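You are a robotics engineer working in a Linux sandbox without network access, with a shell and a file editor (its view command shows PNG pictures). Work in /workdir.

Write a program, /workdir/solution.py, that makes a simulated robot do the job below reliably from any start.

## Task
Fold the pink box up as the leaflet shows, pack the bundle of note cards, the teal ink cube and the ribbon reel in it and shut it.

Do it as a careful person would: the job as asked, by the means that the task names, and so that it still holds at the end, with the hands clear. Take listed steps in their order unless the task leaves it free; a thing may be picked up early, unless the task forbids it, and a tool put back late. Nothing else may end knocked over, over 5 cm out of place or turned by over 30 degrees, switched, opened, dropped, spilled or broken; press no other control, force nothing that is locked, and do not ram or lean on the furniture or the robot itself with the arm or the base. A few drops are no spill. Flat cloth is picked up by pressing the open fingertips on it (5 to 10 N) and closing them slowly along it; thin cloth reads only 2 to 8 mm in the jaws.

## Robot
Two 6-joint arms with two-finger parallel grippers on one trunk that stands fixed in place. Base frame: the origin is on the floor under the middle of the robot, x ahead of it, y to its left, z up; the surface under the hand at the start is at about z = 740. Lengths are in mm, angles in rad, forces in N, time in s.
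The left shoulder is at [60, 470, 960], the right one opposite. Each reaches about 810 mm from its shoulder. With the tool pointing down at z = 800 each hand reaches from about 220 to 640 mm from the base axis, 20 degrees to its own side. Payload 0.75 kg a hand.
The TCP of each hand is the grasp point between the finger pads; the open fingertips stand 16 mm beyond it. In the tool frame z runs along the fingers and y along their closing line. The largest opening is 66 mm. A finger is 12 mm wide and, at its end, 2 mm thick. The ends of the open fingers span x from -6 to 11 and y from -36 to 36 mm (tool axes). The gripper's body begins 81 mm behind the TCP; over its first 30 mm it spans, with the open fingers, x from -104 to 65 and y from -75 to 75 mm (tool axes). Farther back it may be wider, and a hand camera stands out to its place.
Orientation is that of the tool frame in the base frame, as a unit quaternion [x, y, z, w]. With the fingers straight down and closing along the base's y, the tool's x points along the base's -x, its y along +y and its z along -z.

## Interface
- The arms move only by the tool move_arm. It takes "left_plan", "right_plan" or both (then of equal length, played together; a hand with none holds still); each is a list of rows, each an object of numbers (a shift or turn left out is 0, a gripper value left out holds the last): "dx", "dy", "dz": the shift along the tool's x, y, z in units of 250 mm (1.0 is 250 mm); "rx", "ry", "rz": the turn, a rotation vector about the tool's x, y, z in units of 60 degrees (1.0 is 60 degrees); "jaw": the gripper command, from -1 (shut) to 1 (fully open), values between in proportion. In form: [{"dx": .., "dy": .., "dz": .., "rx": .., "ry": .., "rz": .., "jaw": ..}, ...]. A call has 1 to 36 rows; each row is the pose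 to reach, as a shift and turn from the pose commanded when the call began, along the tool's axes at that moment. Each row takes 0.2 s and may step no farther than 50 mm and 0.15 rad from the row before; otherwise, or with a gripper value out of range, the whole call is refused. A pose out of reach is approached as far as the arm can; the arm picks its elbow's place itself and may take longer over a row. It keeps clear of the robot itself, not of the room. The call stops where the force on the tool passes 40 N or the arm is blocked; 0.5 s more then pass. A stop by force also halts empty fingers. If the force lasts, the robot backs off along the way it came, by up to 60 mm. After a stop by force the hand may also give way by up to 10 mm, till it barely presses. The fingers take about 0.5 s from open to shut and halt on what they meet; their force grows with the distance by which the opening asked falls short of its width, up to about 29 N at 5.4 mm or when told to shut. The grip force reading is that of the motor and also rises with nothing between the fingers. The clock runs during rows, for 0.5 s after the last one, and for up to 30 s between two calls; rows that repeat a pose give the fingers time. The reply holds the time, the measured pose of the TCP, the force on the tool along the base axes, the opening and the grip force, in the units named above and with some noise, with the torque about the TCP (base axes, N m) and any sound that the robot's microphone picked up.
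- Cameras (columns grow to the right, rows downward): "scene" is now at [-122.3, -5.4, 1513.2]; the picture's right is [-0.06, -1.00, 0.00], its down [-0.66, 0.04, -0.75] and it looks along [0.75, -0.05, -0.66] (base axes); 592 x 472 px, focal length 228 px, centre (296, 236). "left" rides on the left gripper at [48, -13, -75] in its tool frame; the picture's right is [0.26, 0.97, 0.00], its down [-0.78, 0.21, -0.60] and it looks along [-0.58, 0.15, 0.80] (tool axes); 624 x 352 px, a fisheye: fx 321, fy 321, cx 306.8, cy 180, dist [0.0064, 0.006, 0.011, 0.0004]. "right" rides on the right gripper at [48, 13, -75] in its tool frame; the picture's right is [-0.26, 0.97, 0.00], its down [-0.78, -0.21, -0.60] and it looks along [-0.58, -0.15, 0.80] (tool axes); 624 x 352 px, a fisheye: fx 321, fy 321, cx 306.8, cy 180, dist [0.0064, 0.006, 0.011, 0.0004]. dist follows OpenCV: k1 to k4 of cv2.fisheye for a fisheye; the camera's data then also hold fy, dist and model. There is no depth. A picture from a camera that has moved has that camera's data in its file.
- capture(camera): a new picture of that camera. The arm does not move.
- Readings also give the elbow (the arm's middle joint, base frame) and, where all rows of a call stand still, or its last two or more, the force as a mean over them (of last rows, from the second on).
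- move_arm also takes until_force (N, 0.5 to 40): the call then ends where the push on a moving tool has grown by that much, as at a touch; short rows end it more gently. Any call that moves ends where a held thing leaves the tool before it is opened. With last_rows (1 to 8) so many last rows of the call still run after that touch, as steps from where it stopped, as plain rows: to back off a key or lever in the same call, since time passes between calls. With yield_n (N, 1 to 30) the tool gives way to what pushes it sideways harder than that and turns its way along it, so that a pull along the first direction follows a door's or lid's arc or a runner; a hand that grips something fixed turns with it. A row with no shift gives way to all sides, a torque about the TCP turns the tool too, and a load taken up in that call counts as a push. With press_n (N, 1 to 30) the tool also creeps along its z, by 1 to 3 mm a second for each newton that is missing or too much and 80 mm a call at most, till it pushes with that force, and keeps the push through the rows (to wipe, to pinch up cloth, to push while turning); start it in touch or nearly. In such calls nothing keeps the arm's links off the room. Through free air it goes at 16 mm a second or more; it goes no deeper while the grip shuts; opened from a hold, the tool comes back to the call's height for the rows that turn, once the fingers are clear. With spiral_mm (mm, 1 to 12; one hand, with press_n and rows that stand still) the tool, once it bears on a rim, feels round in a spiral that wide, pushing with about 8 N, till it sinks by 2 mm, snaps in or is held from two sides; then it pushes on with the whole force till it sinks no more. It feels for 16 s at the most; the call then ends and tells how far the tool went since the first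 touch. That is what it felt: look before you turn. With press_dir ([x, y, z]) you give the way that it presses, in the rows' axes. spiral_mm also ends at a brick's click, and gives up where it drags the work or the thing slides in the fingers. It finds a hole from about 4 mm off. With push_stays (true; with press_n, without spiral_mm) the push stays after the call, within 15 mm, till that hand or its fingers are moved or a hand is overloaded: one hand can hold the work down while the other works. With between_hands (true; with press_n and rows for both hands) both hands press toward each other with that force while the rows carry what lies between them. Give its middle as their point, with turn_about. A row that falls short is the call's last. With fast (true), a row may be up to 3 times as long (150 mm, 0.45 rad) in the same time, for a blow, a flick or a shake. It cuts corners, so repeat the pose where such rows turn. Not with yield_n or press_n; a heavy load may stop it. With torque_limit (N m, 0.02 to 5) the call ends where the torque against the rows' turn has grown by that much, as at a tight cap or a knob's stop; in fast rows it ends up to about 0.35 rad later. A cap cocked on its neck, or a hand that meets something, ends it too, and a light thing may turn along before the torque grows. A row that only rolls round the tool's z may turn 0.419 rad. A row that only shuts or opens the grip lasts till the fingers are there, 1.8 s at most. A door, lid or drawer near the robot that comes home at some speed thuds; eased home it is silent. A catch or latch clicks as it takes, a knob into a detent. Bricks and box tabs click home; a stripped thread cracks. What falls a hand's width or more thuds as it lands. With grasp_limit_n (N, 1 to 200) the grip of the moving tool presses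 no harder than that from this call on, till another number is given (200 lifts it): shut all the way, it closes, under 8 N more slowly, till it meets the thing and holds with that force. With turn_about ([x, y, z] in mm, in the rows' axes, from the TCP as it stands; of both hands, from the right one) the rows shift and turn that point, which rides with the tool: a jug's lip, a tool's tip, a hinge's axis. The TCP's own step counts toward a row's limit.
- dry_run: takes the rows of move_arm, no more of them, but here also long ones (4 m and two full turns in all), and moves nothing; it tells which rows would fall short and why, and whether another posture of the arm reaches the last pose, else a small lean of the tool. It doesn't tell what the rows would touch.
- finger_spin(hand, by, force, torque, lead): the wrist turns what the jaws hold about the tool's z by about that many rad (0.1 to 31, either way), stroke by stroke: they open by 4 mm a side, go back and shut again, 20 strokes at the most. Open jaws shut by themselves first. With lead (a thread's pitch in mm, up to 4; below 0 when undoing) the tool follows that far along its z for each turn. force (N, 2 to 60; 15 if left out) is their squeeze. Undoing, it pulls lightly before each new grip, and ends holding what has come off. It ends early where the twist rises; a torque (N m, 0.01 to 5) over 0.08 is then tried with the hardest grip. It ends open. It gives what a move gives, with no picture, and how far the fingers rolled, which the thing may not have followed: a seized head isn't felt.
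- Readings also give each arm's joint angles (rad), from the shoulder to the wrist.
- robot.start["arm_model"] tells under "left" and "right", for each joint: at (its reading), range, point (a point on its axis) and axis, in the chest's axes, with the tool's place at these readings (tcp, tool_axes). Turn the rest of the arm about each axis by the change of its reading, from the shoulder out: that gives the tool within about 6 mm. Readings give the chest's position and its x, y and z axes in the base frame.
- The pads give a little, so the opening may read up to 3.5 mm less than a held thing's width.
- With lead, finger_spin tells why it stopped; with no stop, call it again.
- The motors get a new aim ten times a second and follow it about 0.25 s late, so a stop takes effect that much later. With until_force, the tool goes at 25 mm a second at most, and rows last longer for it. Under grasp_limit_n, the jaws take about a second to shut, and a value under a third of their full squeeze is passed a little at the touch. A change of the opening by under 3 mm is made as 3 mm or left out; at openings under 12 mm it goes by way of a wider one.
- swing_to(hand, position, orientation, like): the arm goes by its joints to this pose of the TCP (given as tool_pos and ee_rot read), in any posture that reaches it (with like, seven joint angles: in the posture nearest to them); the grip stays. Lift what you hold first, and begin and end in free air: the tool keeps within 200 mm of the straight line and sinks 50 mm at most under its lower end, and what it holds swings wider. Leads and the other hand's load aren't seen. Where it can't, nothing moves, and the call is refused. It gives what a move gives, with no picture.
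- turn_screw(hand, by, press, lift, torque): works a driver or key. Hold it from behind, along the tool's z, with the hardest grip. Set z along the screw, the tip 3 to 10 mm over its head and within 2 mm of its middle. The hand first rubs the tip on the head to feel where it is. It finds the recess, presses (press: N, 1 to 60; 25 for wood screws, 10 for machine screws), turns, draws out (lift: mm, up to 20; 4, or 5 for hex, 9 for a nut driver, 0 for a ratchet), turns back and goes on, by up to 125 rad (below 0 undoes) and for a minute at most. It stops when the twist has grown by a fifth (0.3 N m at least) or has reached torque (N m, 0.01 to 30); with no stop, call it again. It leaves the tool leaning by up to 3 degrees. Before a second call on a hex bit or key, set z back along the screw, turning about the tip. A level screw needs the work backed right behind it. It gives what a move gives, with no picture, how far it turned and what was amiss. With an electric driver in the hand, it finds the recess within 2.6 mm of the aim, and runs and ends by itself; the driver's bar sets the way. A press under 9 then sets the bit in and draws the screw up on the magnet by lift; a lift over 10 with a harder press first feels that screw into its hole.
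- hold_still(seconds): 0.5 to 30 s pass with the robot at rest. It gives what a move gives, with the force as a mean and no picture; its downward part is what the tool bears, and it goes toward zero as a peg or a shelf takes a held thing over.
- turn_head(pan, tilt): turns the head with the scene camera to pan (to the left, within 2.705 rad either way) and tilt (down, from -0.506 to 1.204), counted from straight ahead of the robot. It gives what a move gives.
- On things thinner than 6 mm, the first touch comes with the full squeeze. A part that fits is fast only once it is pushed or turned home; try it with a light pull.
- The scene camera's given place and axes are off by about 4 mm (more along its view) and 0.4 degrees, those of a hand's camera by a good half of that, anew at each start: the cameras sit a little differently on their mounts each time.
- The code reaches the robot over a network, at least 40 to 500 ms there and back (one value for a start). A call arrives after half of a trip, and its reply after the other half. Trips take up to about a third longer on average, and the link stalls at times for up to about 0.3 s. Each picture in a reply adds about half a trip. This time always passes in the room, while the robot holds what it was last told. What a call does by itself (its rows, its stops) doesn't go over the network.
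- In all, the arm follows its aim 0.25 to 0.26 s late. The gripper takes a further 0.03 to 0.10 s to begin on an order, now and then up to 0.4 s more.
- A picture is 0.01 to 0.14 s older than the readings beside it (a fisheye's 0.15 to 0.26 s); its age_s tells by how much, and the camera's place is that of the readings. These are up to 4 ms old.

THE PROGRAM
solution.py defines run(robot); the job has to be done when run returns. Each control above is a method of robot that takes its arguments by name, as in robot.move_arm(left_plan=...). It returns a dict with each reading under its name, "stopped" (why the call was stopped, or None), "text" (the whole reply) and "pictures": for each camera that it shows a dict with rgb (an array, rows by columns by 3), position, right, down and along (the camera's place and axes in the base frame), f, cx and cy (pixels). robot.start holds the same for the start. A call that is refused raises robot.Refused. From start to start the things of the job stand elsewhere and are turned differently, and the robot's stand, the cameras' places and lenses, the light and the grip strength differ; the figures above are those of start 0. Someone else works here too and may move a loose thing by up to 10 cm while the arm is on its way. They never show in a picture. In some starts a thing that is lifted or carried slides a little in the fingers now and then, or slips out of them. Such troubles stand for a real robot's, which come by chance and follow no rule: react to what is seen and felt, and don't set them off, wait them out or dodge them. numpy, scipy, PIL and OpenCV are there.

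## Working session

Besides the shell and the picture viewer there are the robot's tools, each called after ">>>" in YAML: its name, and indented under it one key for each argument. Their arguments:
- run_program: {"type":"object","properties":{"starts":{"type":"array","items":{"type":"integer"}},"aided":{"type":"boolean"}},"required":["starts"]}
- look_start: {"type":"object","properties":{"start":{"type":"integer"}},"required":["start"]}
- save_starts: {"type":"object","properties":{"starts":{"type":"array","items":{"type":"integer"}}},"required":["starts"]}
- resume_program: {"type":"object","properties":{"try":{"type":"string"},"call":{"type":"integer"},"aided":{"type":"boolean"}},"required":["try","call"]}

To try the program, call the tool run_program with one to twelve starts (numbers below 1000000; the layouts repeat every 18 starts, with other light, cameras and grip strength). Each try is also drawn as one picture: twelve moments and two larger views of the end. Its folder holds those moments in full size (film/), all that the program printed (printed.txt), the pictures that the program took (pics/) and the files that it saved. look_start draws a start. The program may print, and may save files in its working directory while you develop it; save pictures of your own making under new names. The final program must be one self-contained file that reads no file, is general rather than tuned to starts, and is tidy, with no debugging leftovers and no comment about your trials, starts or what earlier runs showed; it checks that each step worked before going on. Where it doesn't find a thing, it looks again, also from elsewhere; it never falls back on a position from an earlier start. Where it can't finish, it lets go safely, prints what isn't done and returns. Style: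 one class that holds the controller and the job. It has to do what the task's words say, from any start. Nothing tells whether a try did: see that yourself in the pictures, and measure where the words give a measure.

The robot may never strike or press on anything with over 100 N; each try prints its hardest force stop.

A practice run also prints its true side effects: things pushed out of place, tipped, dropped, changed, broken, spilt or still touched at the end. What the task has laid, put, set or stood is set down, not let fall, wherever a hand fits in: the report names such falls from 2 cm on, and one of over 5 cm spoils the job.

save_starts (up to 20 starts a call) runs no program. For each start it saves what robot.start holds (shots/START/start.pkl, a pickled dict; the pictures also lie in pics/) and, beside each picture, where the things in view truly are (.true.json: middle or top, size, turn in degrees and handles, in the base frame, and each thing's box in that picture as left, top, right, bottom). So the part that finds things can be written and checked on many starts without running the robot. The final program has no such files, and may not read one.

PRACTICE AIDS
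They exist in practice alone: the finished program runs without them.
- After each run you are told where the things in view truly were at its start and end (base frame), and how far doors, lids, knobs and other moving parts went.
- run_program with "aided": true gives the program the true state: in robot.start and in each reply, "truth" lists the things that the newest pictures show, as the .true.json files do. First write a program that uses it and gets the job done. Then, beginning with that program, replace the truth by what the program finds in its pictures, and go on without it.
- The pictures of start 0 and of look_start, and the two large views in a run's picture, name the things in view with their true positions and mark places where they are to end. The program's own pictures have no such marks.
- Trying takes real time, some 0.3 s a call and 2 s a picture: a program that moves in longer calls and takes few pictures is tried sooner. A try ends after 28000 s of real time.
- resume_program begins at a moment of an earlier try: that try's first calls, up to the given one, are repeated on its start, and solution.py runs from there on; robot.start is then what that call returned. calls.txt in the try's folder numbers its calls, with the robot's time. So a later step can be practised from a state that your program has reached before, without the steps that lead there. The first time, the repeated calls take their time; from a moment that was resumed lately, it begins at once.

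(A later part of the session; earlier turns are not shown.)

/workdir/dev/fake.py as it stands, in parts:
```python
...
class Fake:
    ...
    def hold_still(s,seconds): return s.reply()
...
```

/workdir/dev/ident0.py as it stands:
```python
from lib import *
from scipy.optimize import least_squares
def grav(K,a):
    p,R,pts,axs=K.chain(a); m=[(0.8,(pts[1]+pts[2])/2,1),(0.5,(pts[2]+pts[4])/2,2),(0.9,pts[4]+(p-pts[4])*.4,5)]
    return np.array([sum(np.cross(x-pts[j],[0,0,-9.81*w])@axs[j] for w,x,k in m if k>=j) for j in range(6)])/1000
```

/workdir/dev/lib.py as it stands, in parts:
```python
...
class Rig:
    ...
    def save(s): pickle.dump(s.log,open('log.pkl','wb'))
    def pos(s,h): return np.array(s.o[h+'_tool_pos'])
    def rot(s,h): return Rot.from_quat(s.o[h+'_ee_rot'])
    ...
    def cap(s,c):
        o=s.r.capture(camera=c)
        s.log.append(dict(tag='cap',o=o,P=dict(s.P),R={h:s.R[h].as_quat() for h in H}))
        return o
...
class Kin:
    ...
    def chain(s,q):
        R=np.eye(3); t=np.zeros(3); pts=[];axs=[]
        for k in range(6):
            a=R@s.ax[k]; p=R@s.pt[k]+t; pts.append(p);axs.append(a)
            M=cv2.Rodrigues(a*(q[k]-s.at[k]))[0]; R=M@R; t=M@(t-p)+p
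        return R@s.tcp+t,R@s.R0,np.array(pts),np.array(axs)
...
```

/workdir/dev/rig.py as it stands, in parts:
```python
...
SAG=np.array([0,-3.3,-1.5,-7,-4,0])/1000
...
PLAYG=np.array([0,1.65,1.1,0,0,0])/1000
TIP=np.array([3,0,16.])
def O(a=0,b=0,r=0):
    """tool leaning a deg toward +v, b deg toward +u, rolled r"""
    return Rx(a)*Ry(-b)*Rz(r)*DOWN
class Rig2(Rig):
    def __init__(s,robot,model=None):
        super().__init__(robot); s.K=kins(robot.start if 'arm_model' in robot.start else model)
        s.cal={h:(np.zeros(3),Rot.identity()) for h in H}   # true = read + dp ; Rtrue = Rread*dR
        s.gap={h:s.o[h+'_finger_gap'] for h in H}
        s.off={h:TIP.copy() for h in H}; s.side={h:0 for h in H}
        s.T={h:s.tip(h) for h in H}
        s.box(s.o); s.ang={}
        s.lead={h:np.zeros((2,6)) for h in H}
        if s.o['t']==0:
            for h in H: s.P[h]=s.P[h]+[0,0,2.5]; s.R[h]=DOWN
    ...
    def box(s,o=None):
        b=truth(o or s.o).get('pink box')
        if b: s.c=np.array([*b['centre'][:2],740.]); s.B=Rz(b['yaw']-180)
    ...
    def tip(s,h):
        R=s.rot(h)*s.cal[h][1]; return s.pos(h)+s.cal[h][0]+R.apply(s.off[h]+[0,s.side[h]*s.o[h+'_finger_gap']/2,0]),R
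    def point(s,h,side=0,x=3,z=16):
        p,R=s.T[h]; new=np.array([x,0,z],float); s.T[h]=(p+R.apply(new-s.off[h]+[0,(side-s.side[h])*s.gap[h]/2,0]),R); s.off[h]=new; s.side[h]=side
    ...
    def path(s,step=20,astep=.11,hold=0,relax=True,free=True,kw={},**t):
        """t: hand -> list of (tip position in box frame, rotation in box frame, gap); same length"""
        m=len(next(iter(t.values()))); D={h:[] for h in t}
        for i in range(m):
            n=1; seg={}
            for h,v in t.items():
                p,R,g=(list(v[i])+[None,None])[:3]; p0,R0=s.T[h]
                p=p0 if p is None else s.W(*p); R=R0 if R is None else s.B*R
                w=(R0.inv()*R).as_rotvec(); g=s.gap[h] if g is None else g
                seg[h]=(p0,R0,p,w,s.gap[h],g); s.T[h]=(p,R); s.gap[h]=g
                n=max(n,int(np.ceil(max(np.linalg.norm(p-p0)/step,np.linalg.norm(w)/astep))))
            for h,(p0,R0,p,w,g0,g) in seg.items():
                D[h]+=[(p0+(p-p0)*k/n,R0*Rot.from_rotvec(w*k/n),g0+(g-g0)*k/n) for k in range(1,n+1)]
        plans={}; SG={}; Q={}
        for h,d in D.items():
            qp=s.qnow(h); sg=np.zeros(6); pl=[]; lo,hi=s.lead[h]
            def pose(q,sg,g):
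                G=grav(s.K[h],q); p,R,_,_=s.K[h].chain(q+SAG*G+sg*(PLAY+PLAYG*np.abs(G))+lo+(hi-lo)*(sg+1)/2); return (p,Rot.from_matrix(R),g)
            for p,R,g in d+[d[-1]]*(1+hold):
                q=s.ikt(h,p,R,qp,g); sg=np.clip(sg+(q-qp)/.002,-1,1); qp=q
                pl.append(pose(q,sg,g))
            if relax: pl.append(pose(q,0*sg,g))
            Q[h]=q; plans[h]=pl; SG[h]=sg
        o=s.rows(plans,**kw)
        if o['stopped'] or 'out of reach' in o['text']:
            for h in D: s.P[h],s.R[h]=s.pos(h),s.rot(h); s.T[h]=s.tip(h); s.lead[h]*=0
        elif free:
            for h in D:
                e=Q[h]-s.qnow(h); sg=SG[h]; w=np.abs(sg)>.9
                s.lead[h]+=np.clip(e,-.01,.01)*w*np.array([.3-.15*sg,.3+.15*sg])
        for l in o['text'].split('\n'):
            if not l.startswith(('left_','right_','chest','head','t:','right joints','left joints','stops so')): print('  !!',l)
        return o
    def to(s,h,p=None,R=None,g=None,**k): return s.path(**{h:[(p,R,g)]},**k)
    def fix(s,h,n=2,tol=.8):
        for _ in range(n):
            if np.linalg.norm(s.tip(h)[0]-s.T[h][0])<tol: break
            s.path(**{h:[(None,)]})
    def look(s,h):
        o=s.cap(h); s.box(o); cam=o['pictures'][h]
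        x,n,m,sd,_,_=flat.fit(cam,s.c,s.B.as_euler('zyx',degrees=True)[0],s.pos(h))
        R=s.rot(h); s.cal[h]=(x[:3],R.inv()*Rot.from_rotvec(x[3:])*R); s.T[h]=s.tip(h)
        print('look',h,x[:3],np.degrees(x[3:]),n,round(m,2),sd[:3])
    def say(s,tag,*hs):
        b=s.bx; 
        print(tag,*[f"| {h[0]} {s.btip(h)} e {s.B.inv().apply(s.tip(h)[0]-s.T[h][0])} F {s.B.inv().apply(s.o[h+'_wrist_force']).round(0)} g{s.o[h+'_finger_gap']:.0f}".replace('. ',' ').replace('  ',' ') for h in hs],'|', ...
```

```bash
cd /workdir; python3 - <<'E'
import re
s=open('dev/rig.py').read()
s=s.replace("TIP=np.array","COMP=np.array([6,3.8,3,28,8,28])/1e6\nTIP=np.array")
s=s.replace("s.box(s.o); s.ang={}","s.box(s.o); s.ang={}; s.F={h:np.zeros(3) for h in H}")
s=s.replace("p,R,g=(list(v[i])+[None,None])[:3]; p0,R0=s.T[h]","p,R,g,F=(list(v[i])+[None]*3)[:4]; p0,R0=s.T[h]; F=s.F[h] if F is None else s.B.apply(F)")
s=s.replace("seg[h]=(p0,R0,p,w,s.gap[h],g); s.T[h]=(p,R); s.gap[h]=g","seg[h]=(p0,R0,p,w,s.gap[h],g,s.F[h],F); s.T[h]=(p,R); s.gap[h]=g; n=max(n,int(np.ceil(np.linalg.norm(F-s.F[h])/4))); s.F[h]=F")
s=s.replace("for h,(p0,R0,p,w,g0,g) in seg","for h,(p0,R0,p,w,g0,g,F0,F) in seg").replace("g0+(g-g0)*k/n) for k","g0+(g-g0)*k/n,F0+(F-F0)*k/n) for k")
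s=s.replace("""            def pose(q,sg,g):
                G=grav(s.K[h],q); p,R,_,_=s.K[h].chain(q+SAG*G""","""            def pose(q,sg,g):
                _,_,pts,axs=s.K[h].chain(q); tau=(np.cross(p-pts,F)*axs).sum(1)
                G=grav(s.K[h],q); pc,R,_,_=s.K[h].chain(q+COMP*tau+SAG*G""").replace("return (p,Rot.from_matrix(R),g)","return (pc,Rot.from_matrix(R),g)")
s=s.replace("for p,R,g in d+","for p,R,g,F in d+")
s=s.replace("def to(s,h,p=None,R=None,g=None,**k): return s.path(**{h:[(p,R,g)]},**k)","def to(s,h,p=None,R=None,g=None,F=None,**k): return s.path(**{h:[(p,R,g,F)]},**k)")
s=s.replace("            for h in D:\n                e=Q","            for h in D:\n                if s.F[h].any(): continue\n                e=Q")
s=s.replace("for h in D: s.P[h],s.R[h]=s.pos(h),s.rot(h); s.T[h]=s.tip(h); s.lead[h]*=0","for h in (H if o['stopped'] else D): s.P[h],s.R[h]=s.pos(h),s.rot(h); s.T[h]=s.tip(h); s.lead[h]*=0; s.F[h]=np.zeros(3)")
open('dev/rig.py','w').write(s)
E
cat > solution.py <<'E'
import sys; sys.path.insert(0,'/workdir/dev')
from rig import *
def run(robot):
    g=Rig2(robot)
    try: job(g)
    finally: g.save()
def arc(a,r=53.5): return (91.5+r*np.cos(np.radians(a)),0,1.5+r*np.sin(np.radians(a)))
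def rad(a,f): return (-f*np.cos(np.radians(a)),0,-f*np.sin(np.radians(a)))
Z=(0,0,0)
def job(g):
    l,r=H
    RL=O(-45,0,-90); RR=O(35,0,90)
    g.path(left=[((-30,70,120),RL,0)],right=[((100,-30,110),RR,66)])
    g.look(l); g.look(r)
    g.to(l,(-30,15,14)); g.fix(l); g.say('l',l)
    g.to(l,(-30,15,6),F=(0,0,-20),step=4); g.say('hold',l)
    g.point(r,side=-1 if RR.apply([0,1,0])[0]<0 else 1)
    RR=O(35,-8,90)
    g.to(r,(153,0,12),RR); g.fix(r); g.say('r',r)
    C=dict(free=False,relax=False)
    g.to(r,(153,0,2),F=(0,0,-2),step=3,**C); g.say('down',r)
    g.to(r,(146,0,2),F=(-6,0,-2),step=3,**C); g.say('push',r,l)
    for a in (10,20,30,45):
        g.to(r,arc(a,54),F=rad(a,6),step=2,**C); g.say(a,r)
    g.cap(r)
    g.to(r,np.add(arc(45,54),(20,0,-15)),F=Z,step=5); g.say('rel',r)
    for a in (60,90,105,120,135,150):
        g.path(right=[(arc(b,42),) for b in range(30,a+1,15)],step=5); g.say(a,r)
        g.path(right=[(arc(b,42),) for b in range(a,29,-15)],step=10); g.say('rel',r)
    g.cap(r)
    g.r.hold_still(seconds=20); g.to(r); g.say('later',r)
E
python3 dev/fake.py 4
```

```text
fake done 31 calls 77 s
```

>>> run_program:
  starts: [4]
  aided: true

```text
start 4: the program ran to its end; ended at 103 s after 33 calls; force stops 0; side effects: order box is still touched; picture: runs/018_start4/film.png
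truly, at the start (base frame, mm): pink box middle [409.0, -77.0, 741.0], turned -179.0 degrees; bundle of note cards middle [350.0, 214.0, 757.0], turned 105.0 degrees; pink box inside top [409.0, -79.0, 743.0], turned -179.0 degrees; teal ink cube middle [439.0, 238.0, 757.0], turned 105.0 degrees; ribbon reel middle [512.0, 258.0, 757.0], turned 105.0 degrees; folded yellow t-shirt middle [431.0, 461.0, 792.0], turned -90.0 degrees; folded yellow t-shirt middle [437.0, 455.0, 771.0], turned -89.0 degrees; order board middle [425.0, 235.0, 744.0], turned 105.0 degrees; pink box right side middle [291.0, -79.0, 741.0], turned to 0.0 degrees (shut 90.0, open 0.0); pink box right front ear middle [289.0, 28.0, 741.0], turned to -0.0 degrees (shut 90.0, open 0.0); folded yellow t-shirt middle [440.0, 459.0, 750.0], turned -91.0 degrees; pink box front wall middle [407.0, 31.0, 741.0], turned to -0.0 degrees (shut 90.0, open 0.0); pink box right back ear middle [293.0, -187.0, 741.0], turned to 0.0 degrees (shut 90.0, open 0.0); pink box wall top middle [406.0, 61.0, 741.0], turned to -0.0 degrees (shut 90.0, open 0.0); pink box inner wall middle [406.0, 91.0, 741.0], turned to -0.0 degrees (shut 90.0, open 0.0); pink box back wall middle [411.0, -185.0, 741.0], turned to -0.0 degrees (shut 90.0, open 0.0)
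truly, at the end (base frame, mm): pink box middle [405.0, -79.0, 741.0], turned 180.0 degrees; bundle of note cards middle [350.0, 214.0, 757.0], turned 105.0 degrees; pink box inside top [405.0, -80.0, 743.0], turned 180.0 degrees; teal ink cube middle [439.0, 238.0, 757.0], turned 105.0 degrees; ribbon reel middle [512.0, 258.0, 757.0], turned 105.0 degrees; pink box left side middle [523.0, -80.0, 742.0], turned to 0.1 degrees (shut 90.0, open 0.0); pink box front wall middle [406.0, 30.0, 742.0], turned to 0.0 degrees (shut 90.0, open 0.0); pink box right side middle [287.0, -78.0, 742.0], turned to 0.0 degrees (shut 90.0, open 0.0); pink box wall top middle [406.0, 59.0, 742.0], turned to -0.0 degrees (shut 90.0, open 0.0); pink box left back ear middle [522.0, -187.0, 742.0], turned to 0.0 degrees (shut 90.0, open 0.0); pink box right front ear middle [288.0, 30.0, 742.0], turned to 0.0 degrees (shut 90.0, open 0.0); pink box left front ear middle [524.0, 28.0, 742.0], turned to -0.0 degrees (shut 90.0, open 0.0); pink box inner wall middle [406.0, 89.0, 742.0], turned to -0.0 degrees (shut 90.0, open 0.0); pink box back wall middle [404.0, -187.0, 741.0], turned to 0.0 degrees (shut 90.0, open 0.0); pink box right back ear middle [286.0, -185.0, 742.0], turned to 0.0 degrees (shut 90.0, open 0.0); pink box left lid wing middle [511.0, -294.0, 742.0], turned to -0.0 degrees (shut 90.0, open 0.0)
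truly, parts that move: pink box right side turns from 90 (shut) to 0 (open) degrees: 0 at the start, 0 to 0 on the way, 0 at the end; pink box right front ear turns from 90 (shut) to 0 (open) degrees: -0 at the start, -0 to -0 on the way, 0 at the end; pink box front wall turns from 90 (shut) to 0 (open) degrees: -0 at the start, -0 to 0.1 on the way, 0 at the end; pink box right back ear turns from 90 (shut) to 0 (open) degrees: 0 at the start, 0 to 0 on the way, 0 at the end; pink box wall top turns from 90 (shut) to 0 (open) degrees: -0 at the start, -0 to -0 on the way, -0 at the end; pink box inner wall turns from 90 (shut) to 0 (open) degrees: -0 at the start, -0 to -0 on the way, -0 at the end; pink box back wall turns from 90 (shut) to 0 (open) degrees: -0 at the start, -0 to -0 on the way, 0 at the end; pink box left side turns from 90 (shut) to 0 (open) degrees: 0 at the start, 0 to 13 on the way, 0.1 at the end
look left [-3.4 -6.5 -0.7] [ 0.2 -3.5 -1.8] 144 0.06 [0.8 0.8 0.3]
look right [ 1.5  0.9 -4.2] [-0.7 -0.7  0.3] 95 0.08 [1.  1.4 1.1]
l | l [-29.9 15.1 14.2] e [0.1 0.1 0.2] F [ 3 -3 -3.] g0 | 409 -77 741 1  
hold | l [-30.4 16.4  6.7] e [-0.4 1.4 0.7] F [ 3 -4 13.] g0 | 409 -77 741 1  
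r | r [152.7  0.2 11.2] e [-0.3 0.2 -0.8] F [ 4 2 -2.] g66 | 409 -77 741 1  
down | r [154  -0.7  1.7] e [ 1 -0.7 -0.3] F [-1 -3 8.] g65 | 409 -77 741 1  
push | r [146 -0  2.] e [ 0 -0 0.] F [24 8 -8.] g66 | l [-30.7 16.4  6.6] e [-0.7 1.4 0.6] F [ 1 -2 16.] g0 | 409 -77 741 1  
10 | r [144.1 -2  8.5] e [-0.6 -2 -2.3] F [ 26 10 -10.] g66 | 407 -78 741 0  ls=7
20 | r [141.6 -4.1 14.3] e [-0.7 -4.1 -5.7] F [ 27  9 -11.] g66 | 406 -79 741 0  ls=13
30 | r [127.3  2.5 21 ] e [-11  2.5 -7.5] F [21 11 -8.] g66 | 405 -79 741 0  
45 | r [119.7  0.8 29.7] e [-10  0.8 -10 ] F [21 11 -7.] g66 | 405 -79 741 0  
rel | r [148.4  1  23.3] e [-1.3 1 -1.4] F [17 9 -3.] g66 | 405 -79 741 0  
60 | r [112.3 -0.7 39.5] e [-0.2 -0.7 1.6] F [-3 -2 -2.] g66 | 405 -79 741 0  
rel | r [128.1 -0.6 23.5] e [ 0.3 -0.6 1 ] F [ 1 0 -3.] g66 | 405 -79 741 0  
90 | r [91.5 -0.4 44.2] e [-0 -0.4 0.7] F [-6 -3 -2.] g66 | 405 -79 741 0  
rel | r [126.9 -0.3 21.5] e [-1 -0.3 -1 ] F [-8 -5 -2.] g66 | 405 -79 741 0  
105 | r [80.4 0.8 41.6] e [-0.3 0.8 -0.4] F [ 1 1 -1.] g66 | 405 -79 741 0  
rel | r [128.8  0.1 23.4] e [1 0.1 0.9] F [ 6 2 -2.] g66 | 405 -79 741 0  
120 | r [70.5 0.7 40.1] e [0 0.7 2.2] F [ 3 2 -1.] g66 | 405 -79 741 0  
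rel | r [129.1 -0.1 24.9] e [ 1.2 -0.1 2.4] F [-2 -1 -1.] g66 | 405 -79 741 0  
135 | r [62.1 -1 30.8] e [ 0.3 -1 -0.4] F [ 0 -1 -3.] g66 | 405 -79 741 0  
rel | r [127.3 -0.9 21.7] e [-0.6 -0.9 -0.8] F [-9 -5 -1.] g66 | 405 -79 741 0  
150 | r [54.7 -1.1 23.7] e [-0.5 -1.1 1.2] F [ 2 0 -1.] g66 | 405 -79 741 0  
rel | r [128.1 -0.6 22.1] e [ 0.2 -0.6 -0.4] F [-10 -5 -1.] g66 | 405 -79 741 0  
later | r [127.5 -0.3 23.4] e [-0.3 -0.3 0.9] F [-11 -5 -1.] g66 | 405 -79 741 0
```

```bash
cd /workdir; python3 - <<'E'
s=open('solution.py').read()
a=s.index("    g.to(r,(146,0,2)"); b=s.index("    g.cap(r)\n    g.to(r,np.add")
s=s[:a]+"""    g.to(r,(146,0,2),F=(-10,0,-2),step=3,**C); g.say('push',r,l)
    for a in (5,10,15,20,25,30,35,40,45,50):
        g.to(r,arc(a,54),F=rad(a-15,10),step=2,**C); g.say(a,r)
        if a in(10,20): g.cap(r)
"""+s[b:]
s=s.replace("F=(0,0,-20)","F=(0,0,-26)")
open('solution.py','w').write(s)
E
python3 dev/fake.py 4
```

```text
fake done 39 calls 84 s
```

>>> run_program:
  starts: [4]
  aided: true

```text
start 4: the program ran to its end; ended at 111 s after 41 calls; force stops 0; side effects: order box is still touched; picture: runs/019_start4/film.png
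truly, at the start (base frame, mm): pink box middle [409.0, -77.0, 741.0], turned -179.0 degrees; bundle of note cards middle [350.0, 214.0, 757.0], turned 105.0 degrees; pink box inside top [409.0, -79.0, 743.0], turned -179.0 degrees; teal ink cube middle [439.0, 238.0, 757.0], turned 105.0 degrees; ribbon reel middle [512.0, 258.0, 757.0], turned 105.0 degrees; folded yellow t-shirt middle [431.0, 461.0, 792.0], turned -90.0 degrees; folded yellow t-shirt middle [437.0, 455.0, 771.0], turned -89.0 degrees; order board middle [425.0, 235.0, 744.0], turned 105.0 degrees; pink box right side middle [291.0, -79.0, 741.0], turned to 0.0 degrees (shut 90.0, open 0.0); pink box right front ear middle [289.0, 28.0, 741.0], turned to -0.0 degrees (shut 90.0, open 0.0); folded yellow t-shirt middle [440.0, 459.0, 750.0], turned -91.0 degrees; pink box front wall middle [407.0, 31.0, 741.0], turned to -0.0 degrees (shut 90.0, open 0.0); pink box right back ear middle [293.0, -187.0, 741.0], turned to 0.0 degrees (shut 90.0, open 0.0); pink box wall top middle [406.0, 61.0, 741.0], turned to -0.0 degrees (shut 90.0, open 0.0); pink box inner wall middle [406.0, 91.0, 741.0], turned to -0.0 degrees (shut 90.0, open 0.0); pink box back wall middle [411.0, -185.0, 741.0], turned to -0.0 degrees (shut 90.0, open 0.0)
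truly, at the end (base frame, mm): pink box middle [408.0, -77.0, 741.0], turned -179.0 degrees; bundle of note cards middle [350.0, 214.0, 757.0], turned 105.0 degrees; pink box inside top [408.0, -78.0, 743.0], turned -179.0 degrees; teal ink cube middle [439.0, 238.0, 757.0], turned 105.0 degrees; ribbon reel middle [512.0, 258.0, 757.0], turned 105.0 degrees; pink box left side middle [526.0, -75.0, 741.0], turned to 0.0 degrees (shut 90.0, open 0.0); pink box front wall middle [406.0, 32.0, 741.0], turned to 0.0 degrees (shut 90.0, open 0.0); pink box right side middle [290.0, -78.0, 742.0], turned to 0.0 degrees (shut 90.0, open 0.0); pink box left back ear middle [527.0, -183.0, 742.0], turned to 0.1 degrees (shut 90.0, open 0.0); pink box wall top middle [406.0, 61.0, 742.0], turned to -0.0 degrees (shut 90.0, open 0.0); pink box right front ear middle [288.0, 29.0, 742.0], turned to 0.0 degrees (shut 90.0, open 0.0); pink box left front ear middle [524.0, 32.0, 742.0], turned to 0.0 degrees (shut 90.0, open 0.0); pink box inner wall middle [406.0, 91.0, 742.0], turned to -0.0 degrees (shut 90.0, open 0.0); pink box back wall middle [409.0, -185.0, 741.0], turned to 0.0 degrees (shut 90.0, open 0.0); pink box right back ear middle [291.0, -186.0, 742.0], turned to 0.0 degrees (shut 90.0, open 0.0); pink box left lid wing middle [518.0, -290.0, 742.0], turned to -0.0 degrees (shut 90.0, open 0.0)
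truly, parts that move: pink box right side turns from 90 (shut) to 0 (open) degrees: 0 at the start, 0 to 0 on the way, 0 at the end; pink box right front ear turns from 90 (shut) to 0 (open) degrees: -0 at the start, -0 to -0 on the way, 0 at the end; pink box front wall turns from 90 (shut) to 0 (open) degrees: -0 at the start, -0 to -0 on the way, 0 at the end; pink box right back ear turns from 90 (shut) to 0 (open) degrees: 0 at the start, 0 to 0 on the way, 0 at the end; pink box wall top turns from 90 (shut) to 0 (open) degrees: -0 at the start, -0 to -0 on the way, -0 at the end; pink box inner wall turns from 90 (shut) to 0 (open) degrees: -0 at the start, -0 to -0 on the way, -0 at the end; pink box back wall turns from 90 (shut) to 0 (open) degrees: -0 at the start, -0 to -0 on the way, 0 at the end; pink box left side turns from 90 (shut) to 0 (open) degrees: 0 at the start, 0 to 0.1 on the way, 0 at the end
look left [-3.6 -6.5 -0.8] [ 0.2 -3.5 -1.8] 143 0.06 [0.8 0.8 0.3]
look right [ 1.5  1.  -3.9] [-0.7 -0.8  0.2] 94 0.06 [1.1 1.4 1.1]
l | l [-30.5 14.7 14.1] e [-0.5 -0.3 0.1] F [ 2 -2 -3.] g0 | 409 -77 741 1  
hold | l [-31.5 17.4  6.5] e [-1.5 2.4 0.5] F [-0 -1 20.] g0 | 409 -77 741 1  
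r | r [153.4  0.8 14.6] e [0.4 0.8 2.6] F [-8 -4 -0.] g66 | 409 -77 741 1  
down | r [152.5  0.6  2.3] e [-0.5 0.6 0.3] F [-20 -10  5.] g66 | 409 -77 741 1  
push | r [145.2  0.1  2.6] e [-0.8 0.1 0.6] F [32 10 -7.] g66 | l [-32.3 17.1  6.5] e [-2.3 2.1 0.5] F [ 3 -3 20.] g0 | 408 -77 741 1  
5 | r [132.3  9.3  5.4] e [-13  9.3 -0.8] F [ 21 10 -10.] g66 | 408 -77 741 1  
10 | r [131.1  8.9  8.5] e [-13.6  8.9 -2.4] F [21 11 -8.] g66 | 408 -77 741 1  
15 | r [127.9  7.1 10.2] e [-15.7  7.1 -5.2] F [23 12 -9.] g66 | 408 -77 741 1  
20 | r [125.9  8.1 13.6] e [-16.3  8.1 -6.4] F [16 8 -8.] g66 | 408 -77 741 1  
25 | r [126.1  7.3 15.6] e [-14.4  7.3 -8.8] F [20 12 -9.] g66 | 408 -77 741 1  
30 | r [121.6  5.9 18.9] e [-16.7  5.9 -9.6] F [21 10 -8.] g66 | 408 -77 741 1  
35 | r [119.7  5.2 21.1] e [-16.1  5.2 -11.4] F [21 11 -9.] g66 | 408 -77 741 1  
40 | r [116.1  4.4 24.5] e [-16.7  4.4 -11.7] F [21 10 -8.] g66 | 408 -77 741 1  
45 | r [113.5  3.9 25.7] e [-16.2  3.9 -14 ] F [20 11 -8.] g66 | 408 -77 741 1  
50 | r [110.6  2.7 27.9] e [-15.6  2.7 -14.9] F [20 11 -7.] g66 | 408 -77 741 1  
rel | r [147.8 -0.4 22.2] e [-1.9 -0.4 -2.5] F [16 9 -3.] g66 | 408 -77 741 1  
60 | r [112.1 -0.8 39.1] e [-0.4 -0.8 1.2] F [ 3 1 -2.] g66 | 408 -77 741 1  
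rel | r [129.6  0.4 23.5] e [1.7 0.4 1 ] F [-11 -6 -1.] g66 | 408 -77 741 1  
90 | r [91.2 -0.5 44.6] e [-0.3 -0.5 1.1] F [ 7 3 -2.] g66 | 408 -77 741 1  
rel | r [128.1  0.9 25 ] e [0.3 0.9 2.5] F [12 7 -2.] g66 | 408 -77 741 1  
105 | r [80.7 0.1 42.2] e [0.1 0.1 0.1] F [ 1 1 -3.] g66 | 408 -77 741 1  
rel | r [128.8 -0.1 23.1] e [ 0.9 -0.1 0.6] F [-2 0 -2.] g66 | 408 -77 741 1  
120 | r [70.7 0.2 38.6] e [0.2 0.2 0.7] F [ 2 2 -2.] g66 | 408 -77 741 1  
rel | r [128.3  0  22.9] e [0.4 0 0.4] F [ 0 0 -2.] g66 | 408 -77 741 1  
135 | r [62.2 -0.5 32.5] e [ 0.4 -0.5 1.3] F [ 1 0 -2.] g66 | 408 -77 741 1  
rel | r [127.1 -0.6 22.2] e [-0.8 -0.6 -0.3] F [-9 -4 -2.] g66 | 408 -77 741 1  
150 | r [54.1 -0.8 22.1] e [-1 -0.8 -0.4] F [-3 -2 -2.] g66 | 408 -77 741 1  
rel | r [128.3  1  23 ] e [0.5 1 0.5] F [-6 -3 -1.] g66 | 408 -77 741 1  
later | r [126.8  0  22.6] e [-1.1 0  0.1] F [-6 -3 -2.] g66 | 408 -77 741 1
```

```bash
cd /workdir; cat > solution.py <<'E'
import sys; sys.path.insert(0,'/workdir/dev')
from rig import *
def run(robot):
    g=Rig2(robot)
    try: job(g)
    finally: g.save()
V=-30
def arc(a,r=53.5): return (91.5+r*np.cos(np.radians(a)),V,1.5+r*np.sin(np.radians(a)))
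Z=(0,0,0)
def job(g):
    l,r=H
    g.path(left=[((-30,170,200),O(-20,0,-90),0)],right=[((90,V-30,110),O(0,0,90),66)])
    g.look(r)
    out=-1 if O(0,0,90).apply([0,1,0])[0]<0 else 1
    g.to(r,(117,V,14),O(0,2.6,90)); g.fix(r); g.say('r',r)
    S=[]
    for b in (-5.5,0.5,-5.5,0.5):
        g.to(r,(117,V,3),O(0,b,90),F=(0,0,-10),step=3)
        p,R=g.tip(r); y=R.apply([0,out,0])*g.o['right_finger_gap']/2
        S.append((p[2]+y[2]-740,p[2]-y[2]-740)); print(b,'outer, inner',np.round(S[-1],2)); g.say('touch',r)
    zo=S[2][0]; zi=S[3][1]; b0=np.degrees((zo-zi)/66); print('both at',b0)
    g.point(r,side=-out)
    g.to(r,(84,V,zi),O(0,b0+.4,90),F=(0,0,-15),step=3); g.say('set',r)
    p,R=g.tip(r); print('outer z',p[2]+R.apply([0,out,0])[2]*66-740-zo)
    g.cap(r)
    g.point(r,side=0); g.off[r]=np.array([3,-out*30.,16]); p,R=g.T[r]; g.T[r]=(p+R.apply([0,-out*30,0]),R)
    g.to(r,g=0,hold=6,kw=dict(grasp_limit_n=6)); g.say('shut',r)
    for a in (10,20,30,40,50):
        g.to(r,R=O(0,a,90),relax=False,astep=.06); g.say(a,r)
    g.cap(r)
    g.to(r,g=66,hold=2); g.say('open',r)
    g.to(r,(87,V,20),F=Z); g.say('up',r)
    g.to(r,(87,V,70),F=Z); g.say('up',r)
    g.cap(r)
E
python3 dev/fake.py 4
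```

```text
fake done 4 calls 9 s[5, 18] right unreachable [117.  -30.    5.8] 41 [0.65, 1.22, 0.37, 0.04, 1.53, -0.94]
```

>>> run_program:
  starts: [4]
  aided: true

```text
start 4: the program crashed; ended at 10 s after 5 calls; force stops 0; side effects: none; picture: runs/020_start4/film.png
truly, at the start (base frame, mm): pink box middle [409.0, -77.0, 741.0], turned -179.0 degrees; bundle of note cards middle [350.0, 214.0, 757.0], turned 105.0 degrees; pink box inside top [409.0, -79.0, 743.0], turned -179.0 degrees; teal ink cube middle [439.0, 238.0, 757.0], turned 105.0 degrees; ribbon reel middle [512.0, 258.0, 757.0], turned 105.0 degrees; folded yellow t-shirt middle [431.0, 461.0, 792.0], turned -90.0 degrees; folded yellow t-shirt middle [437.0, 455.0, 771.0], turned -89.0 degrees; order board middle [425.0, 235.0, 744.0], turned 105.0 degrees; pink box right side middle [291.0, -79.0, 741.0], turned to 0.0 degrees (shut 90.0, open 0.0); pink box right front ear middle [289.0, 28.0, 741.0], turned to -0.0 degrees (shut 90.0, open 0.0); folded yellow t-shirt middle [440.0, 459.0, 750.0], turned -91.0 degrees; pink box front wall middle [407.0, 31.0, 741.0], turned to -0.0 degrees (shut 90.0, open 0.0); pink box right back ear middle [293.0, -187.0, 741.0], turned to 0.0 degrees (shut 90.0, open 0.0); pink box wall top middle [406.0, 61.0, 741.0], turned to -0.0 degrees (shut 90.0, open 0.0); pink box inner wall middle [406.0, 91.0, 741.0], turned to -0.0 degrees (shut 90.0, open 0.0); pink box back wall middle [411.0, -185.0, 741.0], turned to -0.0 degrees (shut 90.0, open 0.0)
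truly, at the end (base frame, mm): pink box middle [409.0, -77.0, 741.0], turned -179.0 degrees; bundle of note cards middle [350.0, 214.0, 757.0], turned 105.0 degrees; pink box inside top [409.0, -79.0, 743.0], turned -179.0 degrees; teal ink cube middle [439.0, 238.0, 757.0], turned 105.0 degrees; ribbon reel middle [512.0, 258.0, 757.0], turned 105.0 degrees; pink box left side middle [527.0, -75.0, 741.0], turned to 0.0 degrees (shut 90.0, open 0.0); pink box left back ear middle [529.0, -182.0, 741.0], turned to 0.0 degrees (shut 90.0, open 0.0); pink box left front ear middle [525.0, 33.0, 741.0], turned to -0.0 degrees (shut 90.0, open 0.0); pink box back wall middle [411.0, -185.0, 741.0], turned to -0.0 degrees (shut 90.0, open 0.0); pink box front wall middle [407.0, 31.0, 741.0], turned to -0.0 degrees (shut 90.0, open 0.0); pink box left lid wing middle [520.0, -290.0, 741.0], turned to 0.0 degrees (shut 90.0, open 0.0); pink box wall top middle [406.0, 61.0, 741.0], turned to -0.0 degrees (shut 90.0, open 0.0); pink box lid middle [412.0, -288.0, 741.0], turned to 0.0 degrees (shut 90.0, open 0.0); pink box inner wall middle [406.0, 91.0, 741.0], turned to -0.0 degrees (shut 90.0, open 0.0); pink box right side middle [291.0, -79.0, 741.0], turned to 0.0 degrees (shut 90.0, open 0.0); pink box right front ear middle [289.0, 28.0, 741.0], turned to -0.0 degrees (shut 90.0, open 0.0)
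truly, parts that move: pink box right side turns from 90 (shut) to 0 (open) degrees: 0 at the start, 0 to 0 on the way, 0 at the end; pink box right front ear turns from 90 (shut) to 0 (open) degrees: -0 at the start, -0 to -0 on the way, -0 at the end; pink box front wall turns from 90 (shut) to 0 (open) degrees: -0 at the start, -0 to -0 on the way, -0 at the end; pink box right back ear turns from 90 (shut) to 0 (open) degrees: 0 at the start, 0 to 0 on the way, 0 at the end; pink box wall top turns from 90 (shut) to 0 (open) degrees: -0 at the start, -0 to -0 on the way, -0 at the end; pink box inner wall turns from 90 (shut) to 0 (open) degrees: -0 at the start, -0 to -0 on the way, -0 at the end; pink box back wall turns from 90 (shut) to 0 (open) degrees: -0 at the start, -0 to -0 on the way, -0 at the end; pink box left back ear turns from 90 (shut) to 0 (open) degrees: 0 at the start, 0 to 0 on the way, 0 at the end
look right [ 1.9 -0.8 -2.1] [-0.2 -1.1  0.4] 110 0.05 [1.1 2.  0.9]
r | r [117.7 -30.1 16.2] e [ 0.7 -0.1 2.2] F [-1 -1 -3.] g66 | 409 -77 741 1  
Traceback (most recent call last):
  File "solution.py", line 5, in run
    try: job(g)
         ~~~^^^
  File "solution.py", line 18, in job
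    g.to(r,(117,V,3),O(0,b,90),F=(0,0,-10),step=3)
    ~~~~^^^^^^^^^^^^^^^^^^^^^^^^^^^^^^^^^^^^^^^^^^
  File "/workdir/dev/rig.py", line 75, in to
    def to(s,h,p=None,R=None,g=None,F=None,**k): return s.path(**{h:[(p,R,g,F)]},**k)
                                                        ~~~~~~^^^^^^^^^^^^^^^^^^^^^^^
  File "/workdir/dev/rig.py", line 60, in path
    q=s.ikt(h,p,R,qp,g); sg=np.clip(sg+(q-qp)/.002,-1,1); qp=q
  File "/workdir/dev/rig.py", line 37, in ikt
    if e>1: raise RuntimeError(f'{h} unreachable {s.B.inv().apply(p-s.c)} {e:.0f} {np.round(q,2).tolist()}')
            ^^^^^^^^^^^^^^^^^^^^^^^^^^^^^^^^^^^^^^^^^^^^^^^^^^^^^^^^^^^^^^^^^^^^^^^^^^^^^^^^^^^^^^^^^^^^^^^^
RuntimeError: right unreachable [117.  -30.    8.5] 4 [0.66, 1.22, 0.47, 0.03, 1.47, -0.92]
```

```bash
cd /workdir; python3 dev/fake.py 5
```

```text
fake done 21 calls 30 s
```

>>> run_program:
  starts: [5]
  aided: true

```text
start 5: the program ran to its end; ended at 32 s after 22 calls; force stops 0; side effects: none; picture: runs/021_start5/film.png
truly, at the start (base frame, mm): pink box middle [409.0, -114.0, 741.0], turned -176.0 degrees; bundle of note cards middle [460.0, 163.0, 757.0], turned -86.0 degrees; pink box inside top [409.0, -116.0, 743.0], turned -176.0 degrees; teal ink cube middle [369.0, 157.0, 757.0], turned -86.0 degrees; ribbon reel middle [293.0, 151.0, 757.0], turned -86.0 degrees; order board middle [383.0, 158.0, 744.0], turned -86.0 degrees; folded yellow t-shirt middle [381.0, 411.0, 792.0], turned -90.0 degrees; pink box inner wall middle [398.0, 53.0, 741.0], turned to -0.0 degrees (shut 90.0, open 0.0); folded yellow t-shirt middle [387.0, 405.0, 771.0], turned -89.0 degrees; pink box wall top middle [400.0, 23.0, 741.0], turned to -0.0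 degrees (shut 90.0, open 0.0); pink box right side middle [291.0, -122.0, 741.0], turned to 0.0 degrees (shut 90.0, open 0.0); pink box right front ear middle [284.0, -15.0, 741.0], turned to -0.0 degrees (shut 90.0, open 0.0); folded yellow t-shirt middle [390.0, 409.0, 750.0], turned -91.0 degrees; pink box front wall middle [402.0, -6.0, 741.0], turned to -0.0 degrees (shut 90.0, open 0.0); pink box right back ear middle [298.0, -230.0, 741.0], turned to 0.0 degrees (shut 90.0, open 0.0); pink box left front ear middle [520.0, 1.0, 741.0], turned to -0.0 degrees (shut 90.0, open 0.0)
truly, at the end (base frame, mm): pink box middle [415.0, -113.0, 741.0], turned -177.0 degrees; bundle of note cards middle [460.0, 163.0, 757.0], turned -86.0 degrees; pink box inside top [415.0, -114.0, 743.0], turned -177.0 degrees; teal ink cube middle [369.0, 157.0, 757.0], turned -86.0 degrees; ribbon reel middle [293.0, 151.0, 757.0], turned -86.0 degrees; pink box left side middle [533.0, -107.0, 742.0], turned to 0.3 degrees (shut 90.0, open 0.0); pink box left back ear middle [538.0, -214.0, 742.0], turned to 0.2 degrees (shut 90.0, open 0.0); pink box back wall middle [420.0, -221.0, 741.0], turned to -0.0 degrees (shut 90.0, open 0.0); pink box left front ear middle [527.0, 1.0, 742.0], turned to 0.3 degrees (shut 90.0, open 0.0); pink box front wall middle [410.0, -4.0, 742.0], turned to 0.3 degrees (shut 90.0, open 0.0); pink box left lid wing middle [533.0, -321.0, 742.0], turned to 0.1 degrees (shut 90.0, open 0.0); pink box inner wall middle [407.0, 55.0, 742.0], turned to -0.0 degrees (shut 90.0, open 0.0); pink box wall top middle [408.0, 25.0, 742.0], turned to -0.0 degrees (shut 90.0, open 0.0); pink box lid middle [426.0, -324.0, 741.0], turned to 0.0 degrees (shut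 90.0, open 0.0); pink box right front ear middle [292.0, -11.0, 742.0], turned to 0.1 degrees (shut 90.0, open 0.0); order board middle [383.0, 158.0, 744.0], turned -86.0 degrees
truly, parts that move: pink box inner wall turns from 90 (shut) to 0 (open) degrees: -0 at the start, -0 to -0 on the way, -0 at the end; pink box wall top turns from 90 (shut) to 0 (open) degrees: -0 at the start, -0 to -0 on the way, -0 at the end; pink box right side turns from 90 (shut) to 0 (open) degrees: 0 at the start, 0 to 0 on the way, 0 at the end; pink box right front ear turns from 90 (shut) to 0 (open) degrees: -0 at the start, -0 to 0.1 on the way, 0.1 at the end; pink box front wall turns from 90 (shut) to 0 (open) degrees: -0 at the start, -0 to 0.4 on the way, 0.3 at the end; pink box right back ear turns from 90 (shut) to 0 (open) degrees: 0 at the start, 0 to 0.1 on the way, 0.1 at the end; pink box left front ear turns from 90 (shut) to 0 (open) degrees: -0 at the start, -0 to 0.3 on the way, 0.3 at the end; pink box left back ear turns from 90 (shut) to 0 (open) degrees: 0 at the start, 0 to 0.2 on the way, 0.2 at the end
look right [ 2.5  1.7 -3.1] [ 0.3  1.7 -2.6] 106 0.04 [0.9 1.8 0.9]
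r | r [115.4 -30  13.6] e [-1.6 -0 -0.4] F [-9 -6 -3.] g66 | 409 -114 741 4  
-5.5 outer, inner [-1.8  4.9]
touch | r [115.2 -30  1.6] e [-1.8 0 -1.4] F [-3 -1 4.] g66 | 410 -114 742 4  
0.5 outer, inner [-1.6 -1.4]
touch | r [115.1 -29.9 -1.5] e [-1.9 0.1 -4.5] F [-3 -2 3.] g66 | 410 -114 741 4  
-5.5 outer, inner [-4.5  2.6]
touch | r [113.8 -30.7 -0.9] e [-3.2 -0.7 -3.9] F [-17 -10  2.] g66 | 409 -114 742 4  
0.5 outer, inner [-1.7 -1.4]
touch | r [115.2 -29.8 -1.5] e [-1.8 0.2 -4.5] F [-1 -1 2.] g66 | 409 -114 741 4  
both at -2.684377797931178
set | r [ 83.1 -30.2 -1.8] e [-0.9 -0.2 -0.4] F [-8 -4 9.] g65 | 409 -114 741 4  
outer z 0.02802378650812898
shut | r [ 87.1 -30.2 -1.8] e [ 0.1 -0.2 -0.3] F [ 0 -0 9.] g62 | 410 -114 741 4  
10 | r [ 83.6 -29.3 -1 ] e [-3.4 0.7 0.5] F [13 9 4.] g49 | 411 -114 741 4  
20 | r [ 81.4 -27.8 -4.1] e [-5.6 2.2 -2.6] F [8 7 5.] g28 | 418 -113 742 3  
30 | r [ 79 -31.3 -11.4] e [-8 -1.3 -9.9] F [10 8 -6.] g0 | 423 -114 741 3  
40 | r [ 77.5 -34.7 -17.6] e [ -9.5 -4.7 -16.1] F [ 12  9 -10.] g0 | 423 -114 741 3  
50 | r [ 74.1 -36.2 -21.8] e [-12.9 -6.2 -20.3] F [3 3 3.] g0 | 423 -114 741 3  
open | r [ 87.5 -35.7  0.2] e [ 0.5 -5.7 1.7] F [ 2 -2 10.] g64 | 417 -114 741 3  
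up | r [ 86.6 -26.9 24.5] e [-0.4 3.1 4.5] F [ 2 2 -2.] g66 | 415 -113 741 3  
up | r [ 88.3 -29  72.8] e [1.3 1 2.8] F [ 6 5 -1.] g66 | 415 -113 741 3
```

```bash
cd /workdir; cat > solution.py <<'E'
import sys; sys.path.insert(0,'/workdir/dev')
from rig import *
def run(robot):
    g=Rig2(robot)
    try: job(g)
    finally: g.save()
V=-30
Z=(0,0,0)
def job(g):
    l,r=H
    g.path(left=[((-30,170,200),O(-20,0,-90),0)],right=[((90,V-30,110),O(0,0,90),66)])
    g.look(r)
    out=-1 if O(0,0,90).apply([0,1,0])[0]<0 else 1
    g.to(r,(117,V,14),O(0,-3,90)); g.fix(r)
    def tips():
        p,R=g.tip(r); y=R.apply([0,out,0])*g.o['right_finger_gap']/2
        return p[2]+y[2]-740,p[2]-y[2]-740
    S=[]
    for b in (-5.5,0.5):
        g.to(r,(117,V,0),O(0,b,90),F=(0,0,-12),step=3); S.append(tips()); print(b,'outer, inner',np.round(S[-1],2))
    zo=S[0][0]; zi=S[1][1]; b0=np.degrees((zo-zi)/66); print('both at',b0)
    for P,db in ((6,0),(10,0),(4,0),(16,0)):
        g.point(r,side=-out); g.box()
        g.to(r,(84,V,15),O(0,b0,90),66,F=Z); g.fix(r)
        g.to(r,(84,V,zi),O(0,b0+db,90),F=(0,0,-20),step=3)
        g.point(r,side=0); g.off[r]=np.array([3,-out*30.,16]); p,R=g.T[r]; g.T[r]=(p+R.apply([0,-out*30,0]),R)
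        g.to(r,g=0,hold=6,kw=dict(grasp_limit_n=P))
        for a in (0,1,2,3,4,6,8,11,14,18,22,26,30,35,40,45,50):
            g.to(r,R=O(0,b0+db+a,90),relax=False); o=g.o
            print(P,a,np.round(np.array(tips())-[zo,zi],1),'gap',o['right_finger_gap'],'grip',o['right_gripper_force'],'ls',g.ang['ls'],'Fz',o['right_wrist_force'][2],g.bx['centre'])
            if a==0 and P==6: g.cap(r)
            if o['right_finger_gap']<50: break
        g.to(r,g=66,hold=2,kw=dict(grasp_limit_n=200))
        g.to(r,(87,V,20),F=Z); g.say('up',r)
        if g.ang['ls']>5: break
E
python3 dev/fake.py 5
```

```text
SHORT right [ 522.5 -139.1  734.8] 1.443959347720595
SHORT right [ 522.5 -139.1  734.8] 1.4439593477216974
Traceback (most recent call last):
  File "/workdir/dev/fake.py", line 38, in <module>
    try: runpy.run_path('/workdir/solution.py')['run'](f)
         ~~~~~~~~~~~~~~~~~~~~~~~~~~~~~~~~~~~~~~~~~~~~~^^^
  File "/workdir/solution.py", line 5, in run
    try: job(g)
         ~~~^^^
  File "/workdir/solution.py", line 30, in job
    print(P,a,np.round(np.array(tips())-[zo,zi],1),'gap',o['right_finger_gap'],'grip',o['right_gripper_force'],'ls',g.ang['ls'],'Fz',o['right_wrist_force'][2],g.bx['centre'])
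                                                                                                                    ~~~~~^^^^^^
KeyError: 'ls'
```

>>> run_program:
  starts: [5]
  aided: true

```text
start 5: the program ran to its end; ended at 81 s after 52 calls; force stops 1, the hardest at 40 N; side effects: none; picture: runs/022_start5/film.png
truly, at the start (base frame, mm): pink box middle [409.0, -114.0, 741.0], turned -176.0 degrees; bundle of note cards middle [460.0, 163.0, 757.0], turned -86.0 degrees; pink box inside top [409.0, -116.0, 743.0], turned -176.0 degrees; teal ink cube middle [369.0, 157.0, 757.0], turned -86.0 degrees; ribbon reel middle [293.0, 151.0, 757.0], turned -86.0 degrees; order board middle [383.0, 158.0, 744.0], turned -86.0 degrees; folded yellow t-shirt middle [381.0, 411.0, 792.0], turned -90.0 degrees; pink box inner wall middle [398.0, 53.0, 741.0], turned to -0.0 degrees (shut 90.0, open 0.0); folded yellow t-shirt middle [387.0, 405.0, 771.0], turned -89.0 degrees; pink box wall top middle [400.0, 23.0, 741.0], turned to -0.0 degrees (shut 90.0, open 0.0); pink box right side middle [291.0, -122.0, 741.0], turned to 0.0 degrees (shut 90.0, open 0.0); pink box right front ear middle [284.0, -15.0, 741.0], turned to -0.0 degrees (shut 90.0, open 0.0); folded yellow t-shirt middle [390.0, 409.0, 750.0], turned -91.0 degrees; pink box front wall middle [402.0, -6.0, 741.0], turned to -0.0 degrees (shut 90.0, open 0.0); pink box right back ear middle [298.0, -230.0, 741.0], turned to 0.0 degrees (shut 90.0, open 0.0); pink box left front ear middle [520.0, 1.0, 741.0], turned to -0.0 degrees (shut 90.0, open 0.0)
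truly, at the end (base frame, mm): pink box middle [395.0, -114.0, 741.0], turned -176.0 degrees; bundle of note cards middle [460.0, 163.0, 757.0], turned -86.0 degrees; pink box inside top [396.0, -116.0, 743.0], turned -176.0 degrees; teal ink cube middle [369.0, 157.0, 757.0], turned -86.0 degrees; ribbon reel middle [293.0, 151.0, 757.0], turned -86.0 degrees; pink box left side middle [513.0, -106.0, 742.0], turned to 0.5 degrees (shut 90.0, open 0.0); pink box left back ear middle [520.0, -214.0, 742.0], turned to 0.5 degrees (shut 90.0, open 0.0); pink box left front ear middle [506.0, 1.0, 742.0], turned to 0.0 degrees (shut 90.0, open 0.0); pink box back wall middle [402.0, -222.0, 741.0], turned to 0.0 degrees (shut 90.0, open 0.0); pink box left lid wing middle [516.0, -321.0, 742.0], turned to 0.0 degrees (shut 90.0, open 0.0); pink box front wall middle [389.0, -6.0, 742.0], turned to 0.0 degrees (shut 90.0, open 0.0); pink box wall top middle [387.0, 24.0, 742.0], turned to -0.0 degrees (shut 90.0, open 0.0); pink box inner wall middle [385.0, 53.0, 742.0], turned to -0.0 degrees (shut 90.0, open 0.0); pink box lid middle [409.0, -325.0, 741.0], turned to -0.0 degrees (shut 90.0, open 0.0); napkin middle [739.0, -45.0, 768.0], its own corners [[629.0, -93.0, 790.0], [764.0, -75.0, 740.0], [799.0, -31.0, 821.0], [687.0, -127.0, 763.0]], 25% lying open; order board middle [383.0, 158.0, 744.0], turned -86.0 degrees
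truly, parts that move: pink box inner wall turns from 90 (shut) to 0 (open) degrees: -0 at the start, -0 to -0 on the way, -0 at the end; pink box wall top turns from 90 (shut) to 0 (open) degrees: -0 at the start, -0 to -0 on the way, -0 at the end; pink box right side turns from 90 (shut) to 0 (open) degrees: 0 at the start, 0 to 0 on the way, 0 at the end; pink box right front ear turns from 90 (shut) to 0 (open) degrees: -0 at the start, -0 to -0 on the way, -0 at the end; pink box front wall turns from 90 (shut) to 0 (open) degrees: -0 at the start, -0 to 0.4 on the way, 0 at the end; pink box right back ear turns from 90 (shut) to 0 (open) degrees: 0 at the start, 0 to 0.1 on the way, 0.1 at the end; pink box left front ear turns from 90 (shut) to 0 (open) degrees: -0 at the start, -0 to 0.1 on the way, 0 at the end; pink box left back ear turns from 90 (shut) to 0 (open) degrees: 0 at the start, 0 to 0.6 on the way, 0.5 at the end
look right [ 2.5  1.7 -3.1] [ 0.3  1.7 -2.6] 106 0.04 [0.9 1.8 0.9]
-5.5 outer, inner [-2.6  4.1]
0.5 outer, inner [-1.6 -1.5]
both at -0.9643059760253707
6 0 [-0.4  0.6] gap 65.3 grip 6.7 ls 0.3 Fz 10.4 [410.0, -114.0, 741.0]
6 1 [0.5 0.2] gap 65.3 grip 6.2 ls 1.6 Fz 8.6 [410.0, -114.0, 741.0]
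6 2 [1.5 0. ] gap 64.9 grip 6.3 ls 2.9 Fz 10.1 [410.0, -113.0, 741.0]
6 3 [ 1.8 -0.6] gap 64.9 grip 6.0 ls 4.0 Fz 8.3 [410.0, -113.0, 741.0]
6 4 [ 2.9 -0.9] gap 64.9 grip 5.8 ls 5.4 Fz 9.3 [410.0, -113.0, 741.0]
6 6 [ 4.3 -1.7] gap 64.9 grip 5.9 ls 8.0 Fz 10.3 [410.0, -113.0, 741.0]
6 8 [ 5.9 -2.7] gap 64.9 grip 5.1 ls 10.1 Fz 10.9 [410.0, -113.0, 741.0]
6 11 [ 5.5 -3.2] gap 47.3 grip 0.1 ls 0.1 Fz 5.1 [416.0, -111.0, 741.0]
up | r [ 87.1 -29.3 20.1] e [0.1 0.7 0.1] F [ 2 0 -1.] g66 | 410 -113 741 4  lbe=1
STOPPED stopped in row 2 (right hand): the force on the tool passed its limit at 40 N (the readings are from after the stop); the commanded pose is now the measured one
  !! stopped in row 2 (right hand): the force on the tool passed its limit at 40 N (the readings are from after the stop); the commanded pose is now the measured one
10 0 [0.2 0.8] gap 63.6 grip 2.3 ls 0.7 Fz 1.6 [409.0, -113.0, 741.0]
10 1 [13.1 11. ] gap 42.5 grip 0.0 ls 1.0 Fz -4.8 [408.0, -113.0, 741.0]
up | r [ 88.9 -28  25.9] e [1.9 2 5.9] F [-0 1 -2.] g66 | 408 -113 741 4  ls=1
4 0 [0.3 0.6] gap 64.3 grip 3.4 ls 1.3 Fz 5.7 [409.0, -112.0, 741.0]
4 1 [ 1.2 -0. ] gap 64.3 grip 2.8 ls 2.9 Fz 5.7 [409.0, -112.0, 741.0]
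4 2 [ 1.6 -0.3] gap 64.3 grip 2.9 ls 3.6 Fz 7.1 [409.0, -112.0, 741.0]
4 3 [ 2.6 -0.6] gap 64.3 grip 2.5 ls 4.6 Fz 6.0 [409.0, -112.0, 741.0]
4 4 [ 3.2 -1. ] gap 64.3 grip 2.6 ls 5.6 Fz 6.7 [409.0, -112.0, 741.0]
4 6 [ 4.2 -1.3] gap 53.7 grip 0.1 ls 0.5 Fz 1.3 [412.0, -111.0, 741.0]
4 8 [ 2.9 -2.7] gap 40.1 grip 1.6 ls 0.5 Fz 7.9 [416.0, -110.0, 741.0]
up | r [ 88.9 -28.6 26.4] e [1.9 1.4 6.4] F [-11 -6 -1.] g66 | 407 -113 741 4  
16 0 [0.8 0.4] gap 49.6 grip 14.0 ls 1.7 Fz 8.0 [404.0, -113.0, 741.0]
up | r [ 87.5 -29.7 21.3] e [0.5 0.3 1.3] F [-13 -9 -2.] g66 | 395 -114 741 4
```

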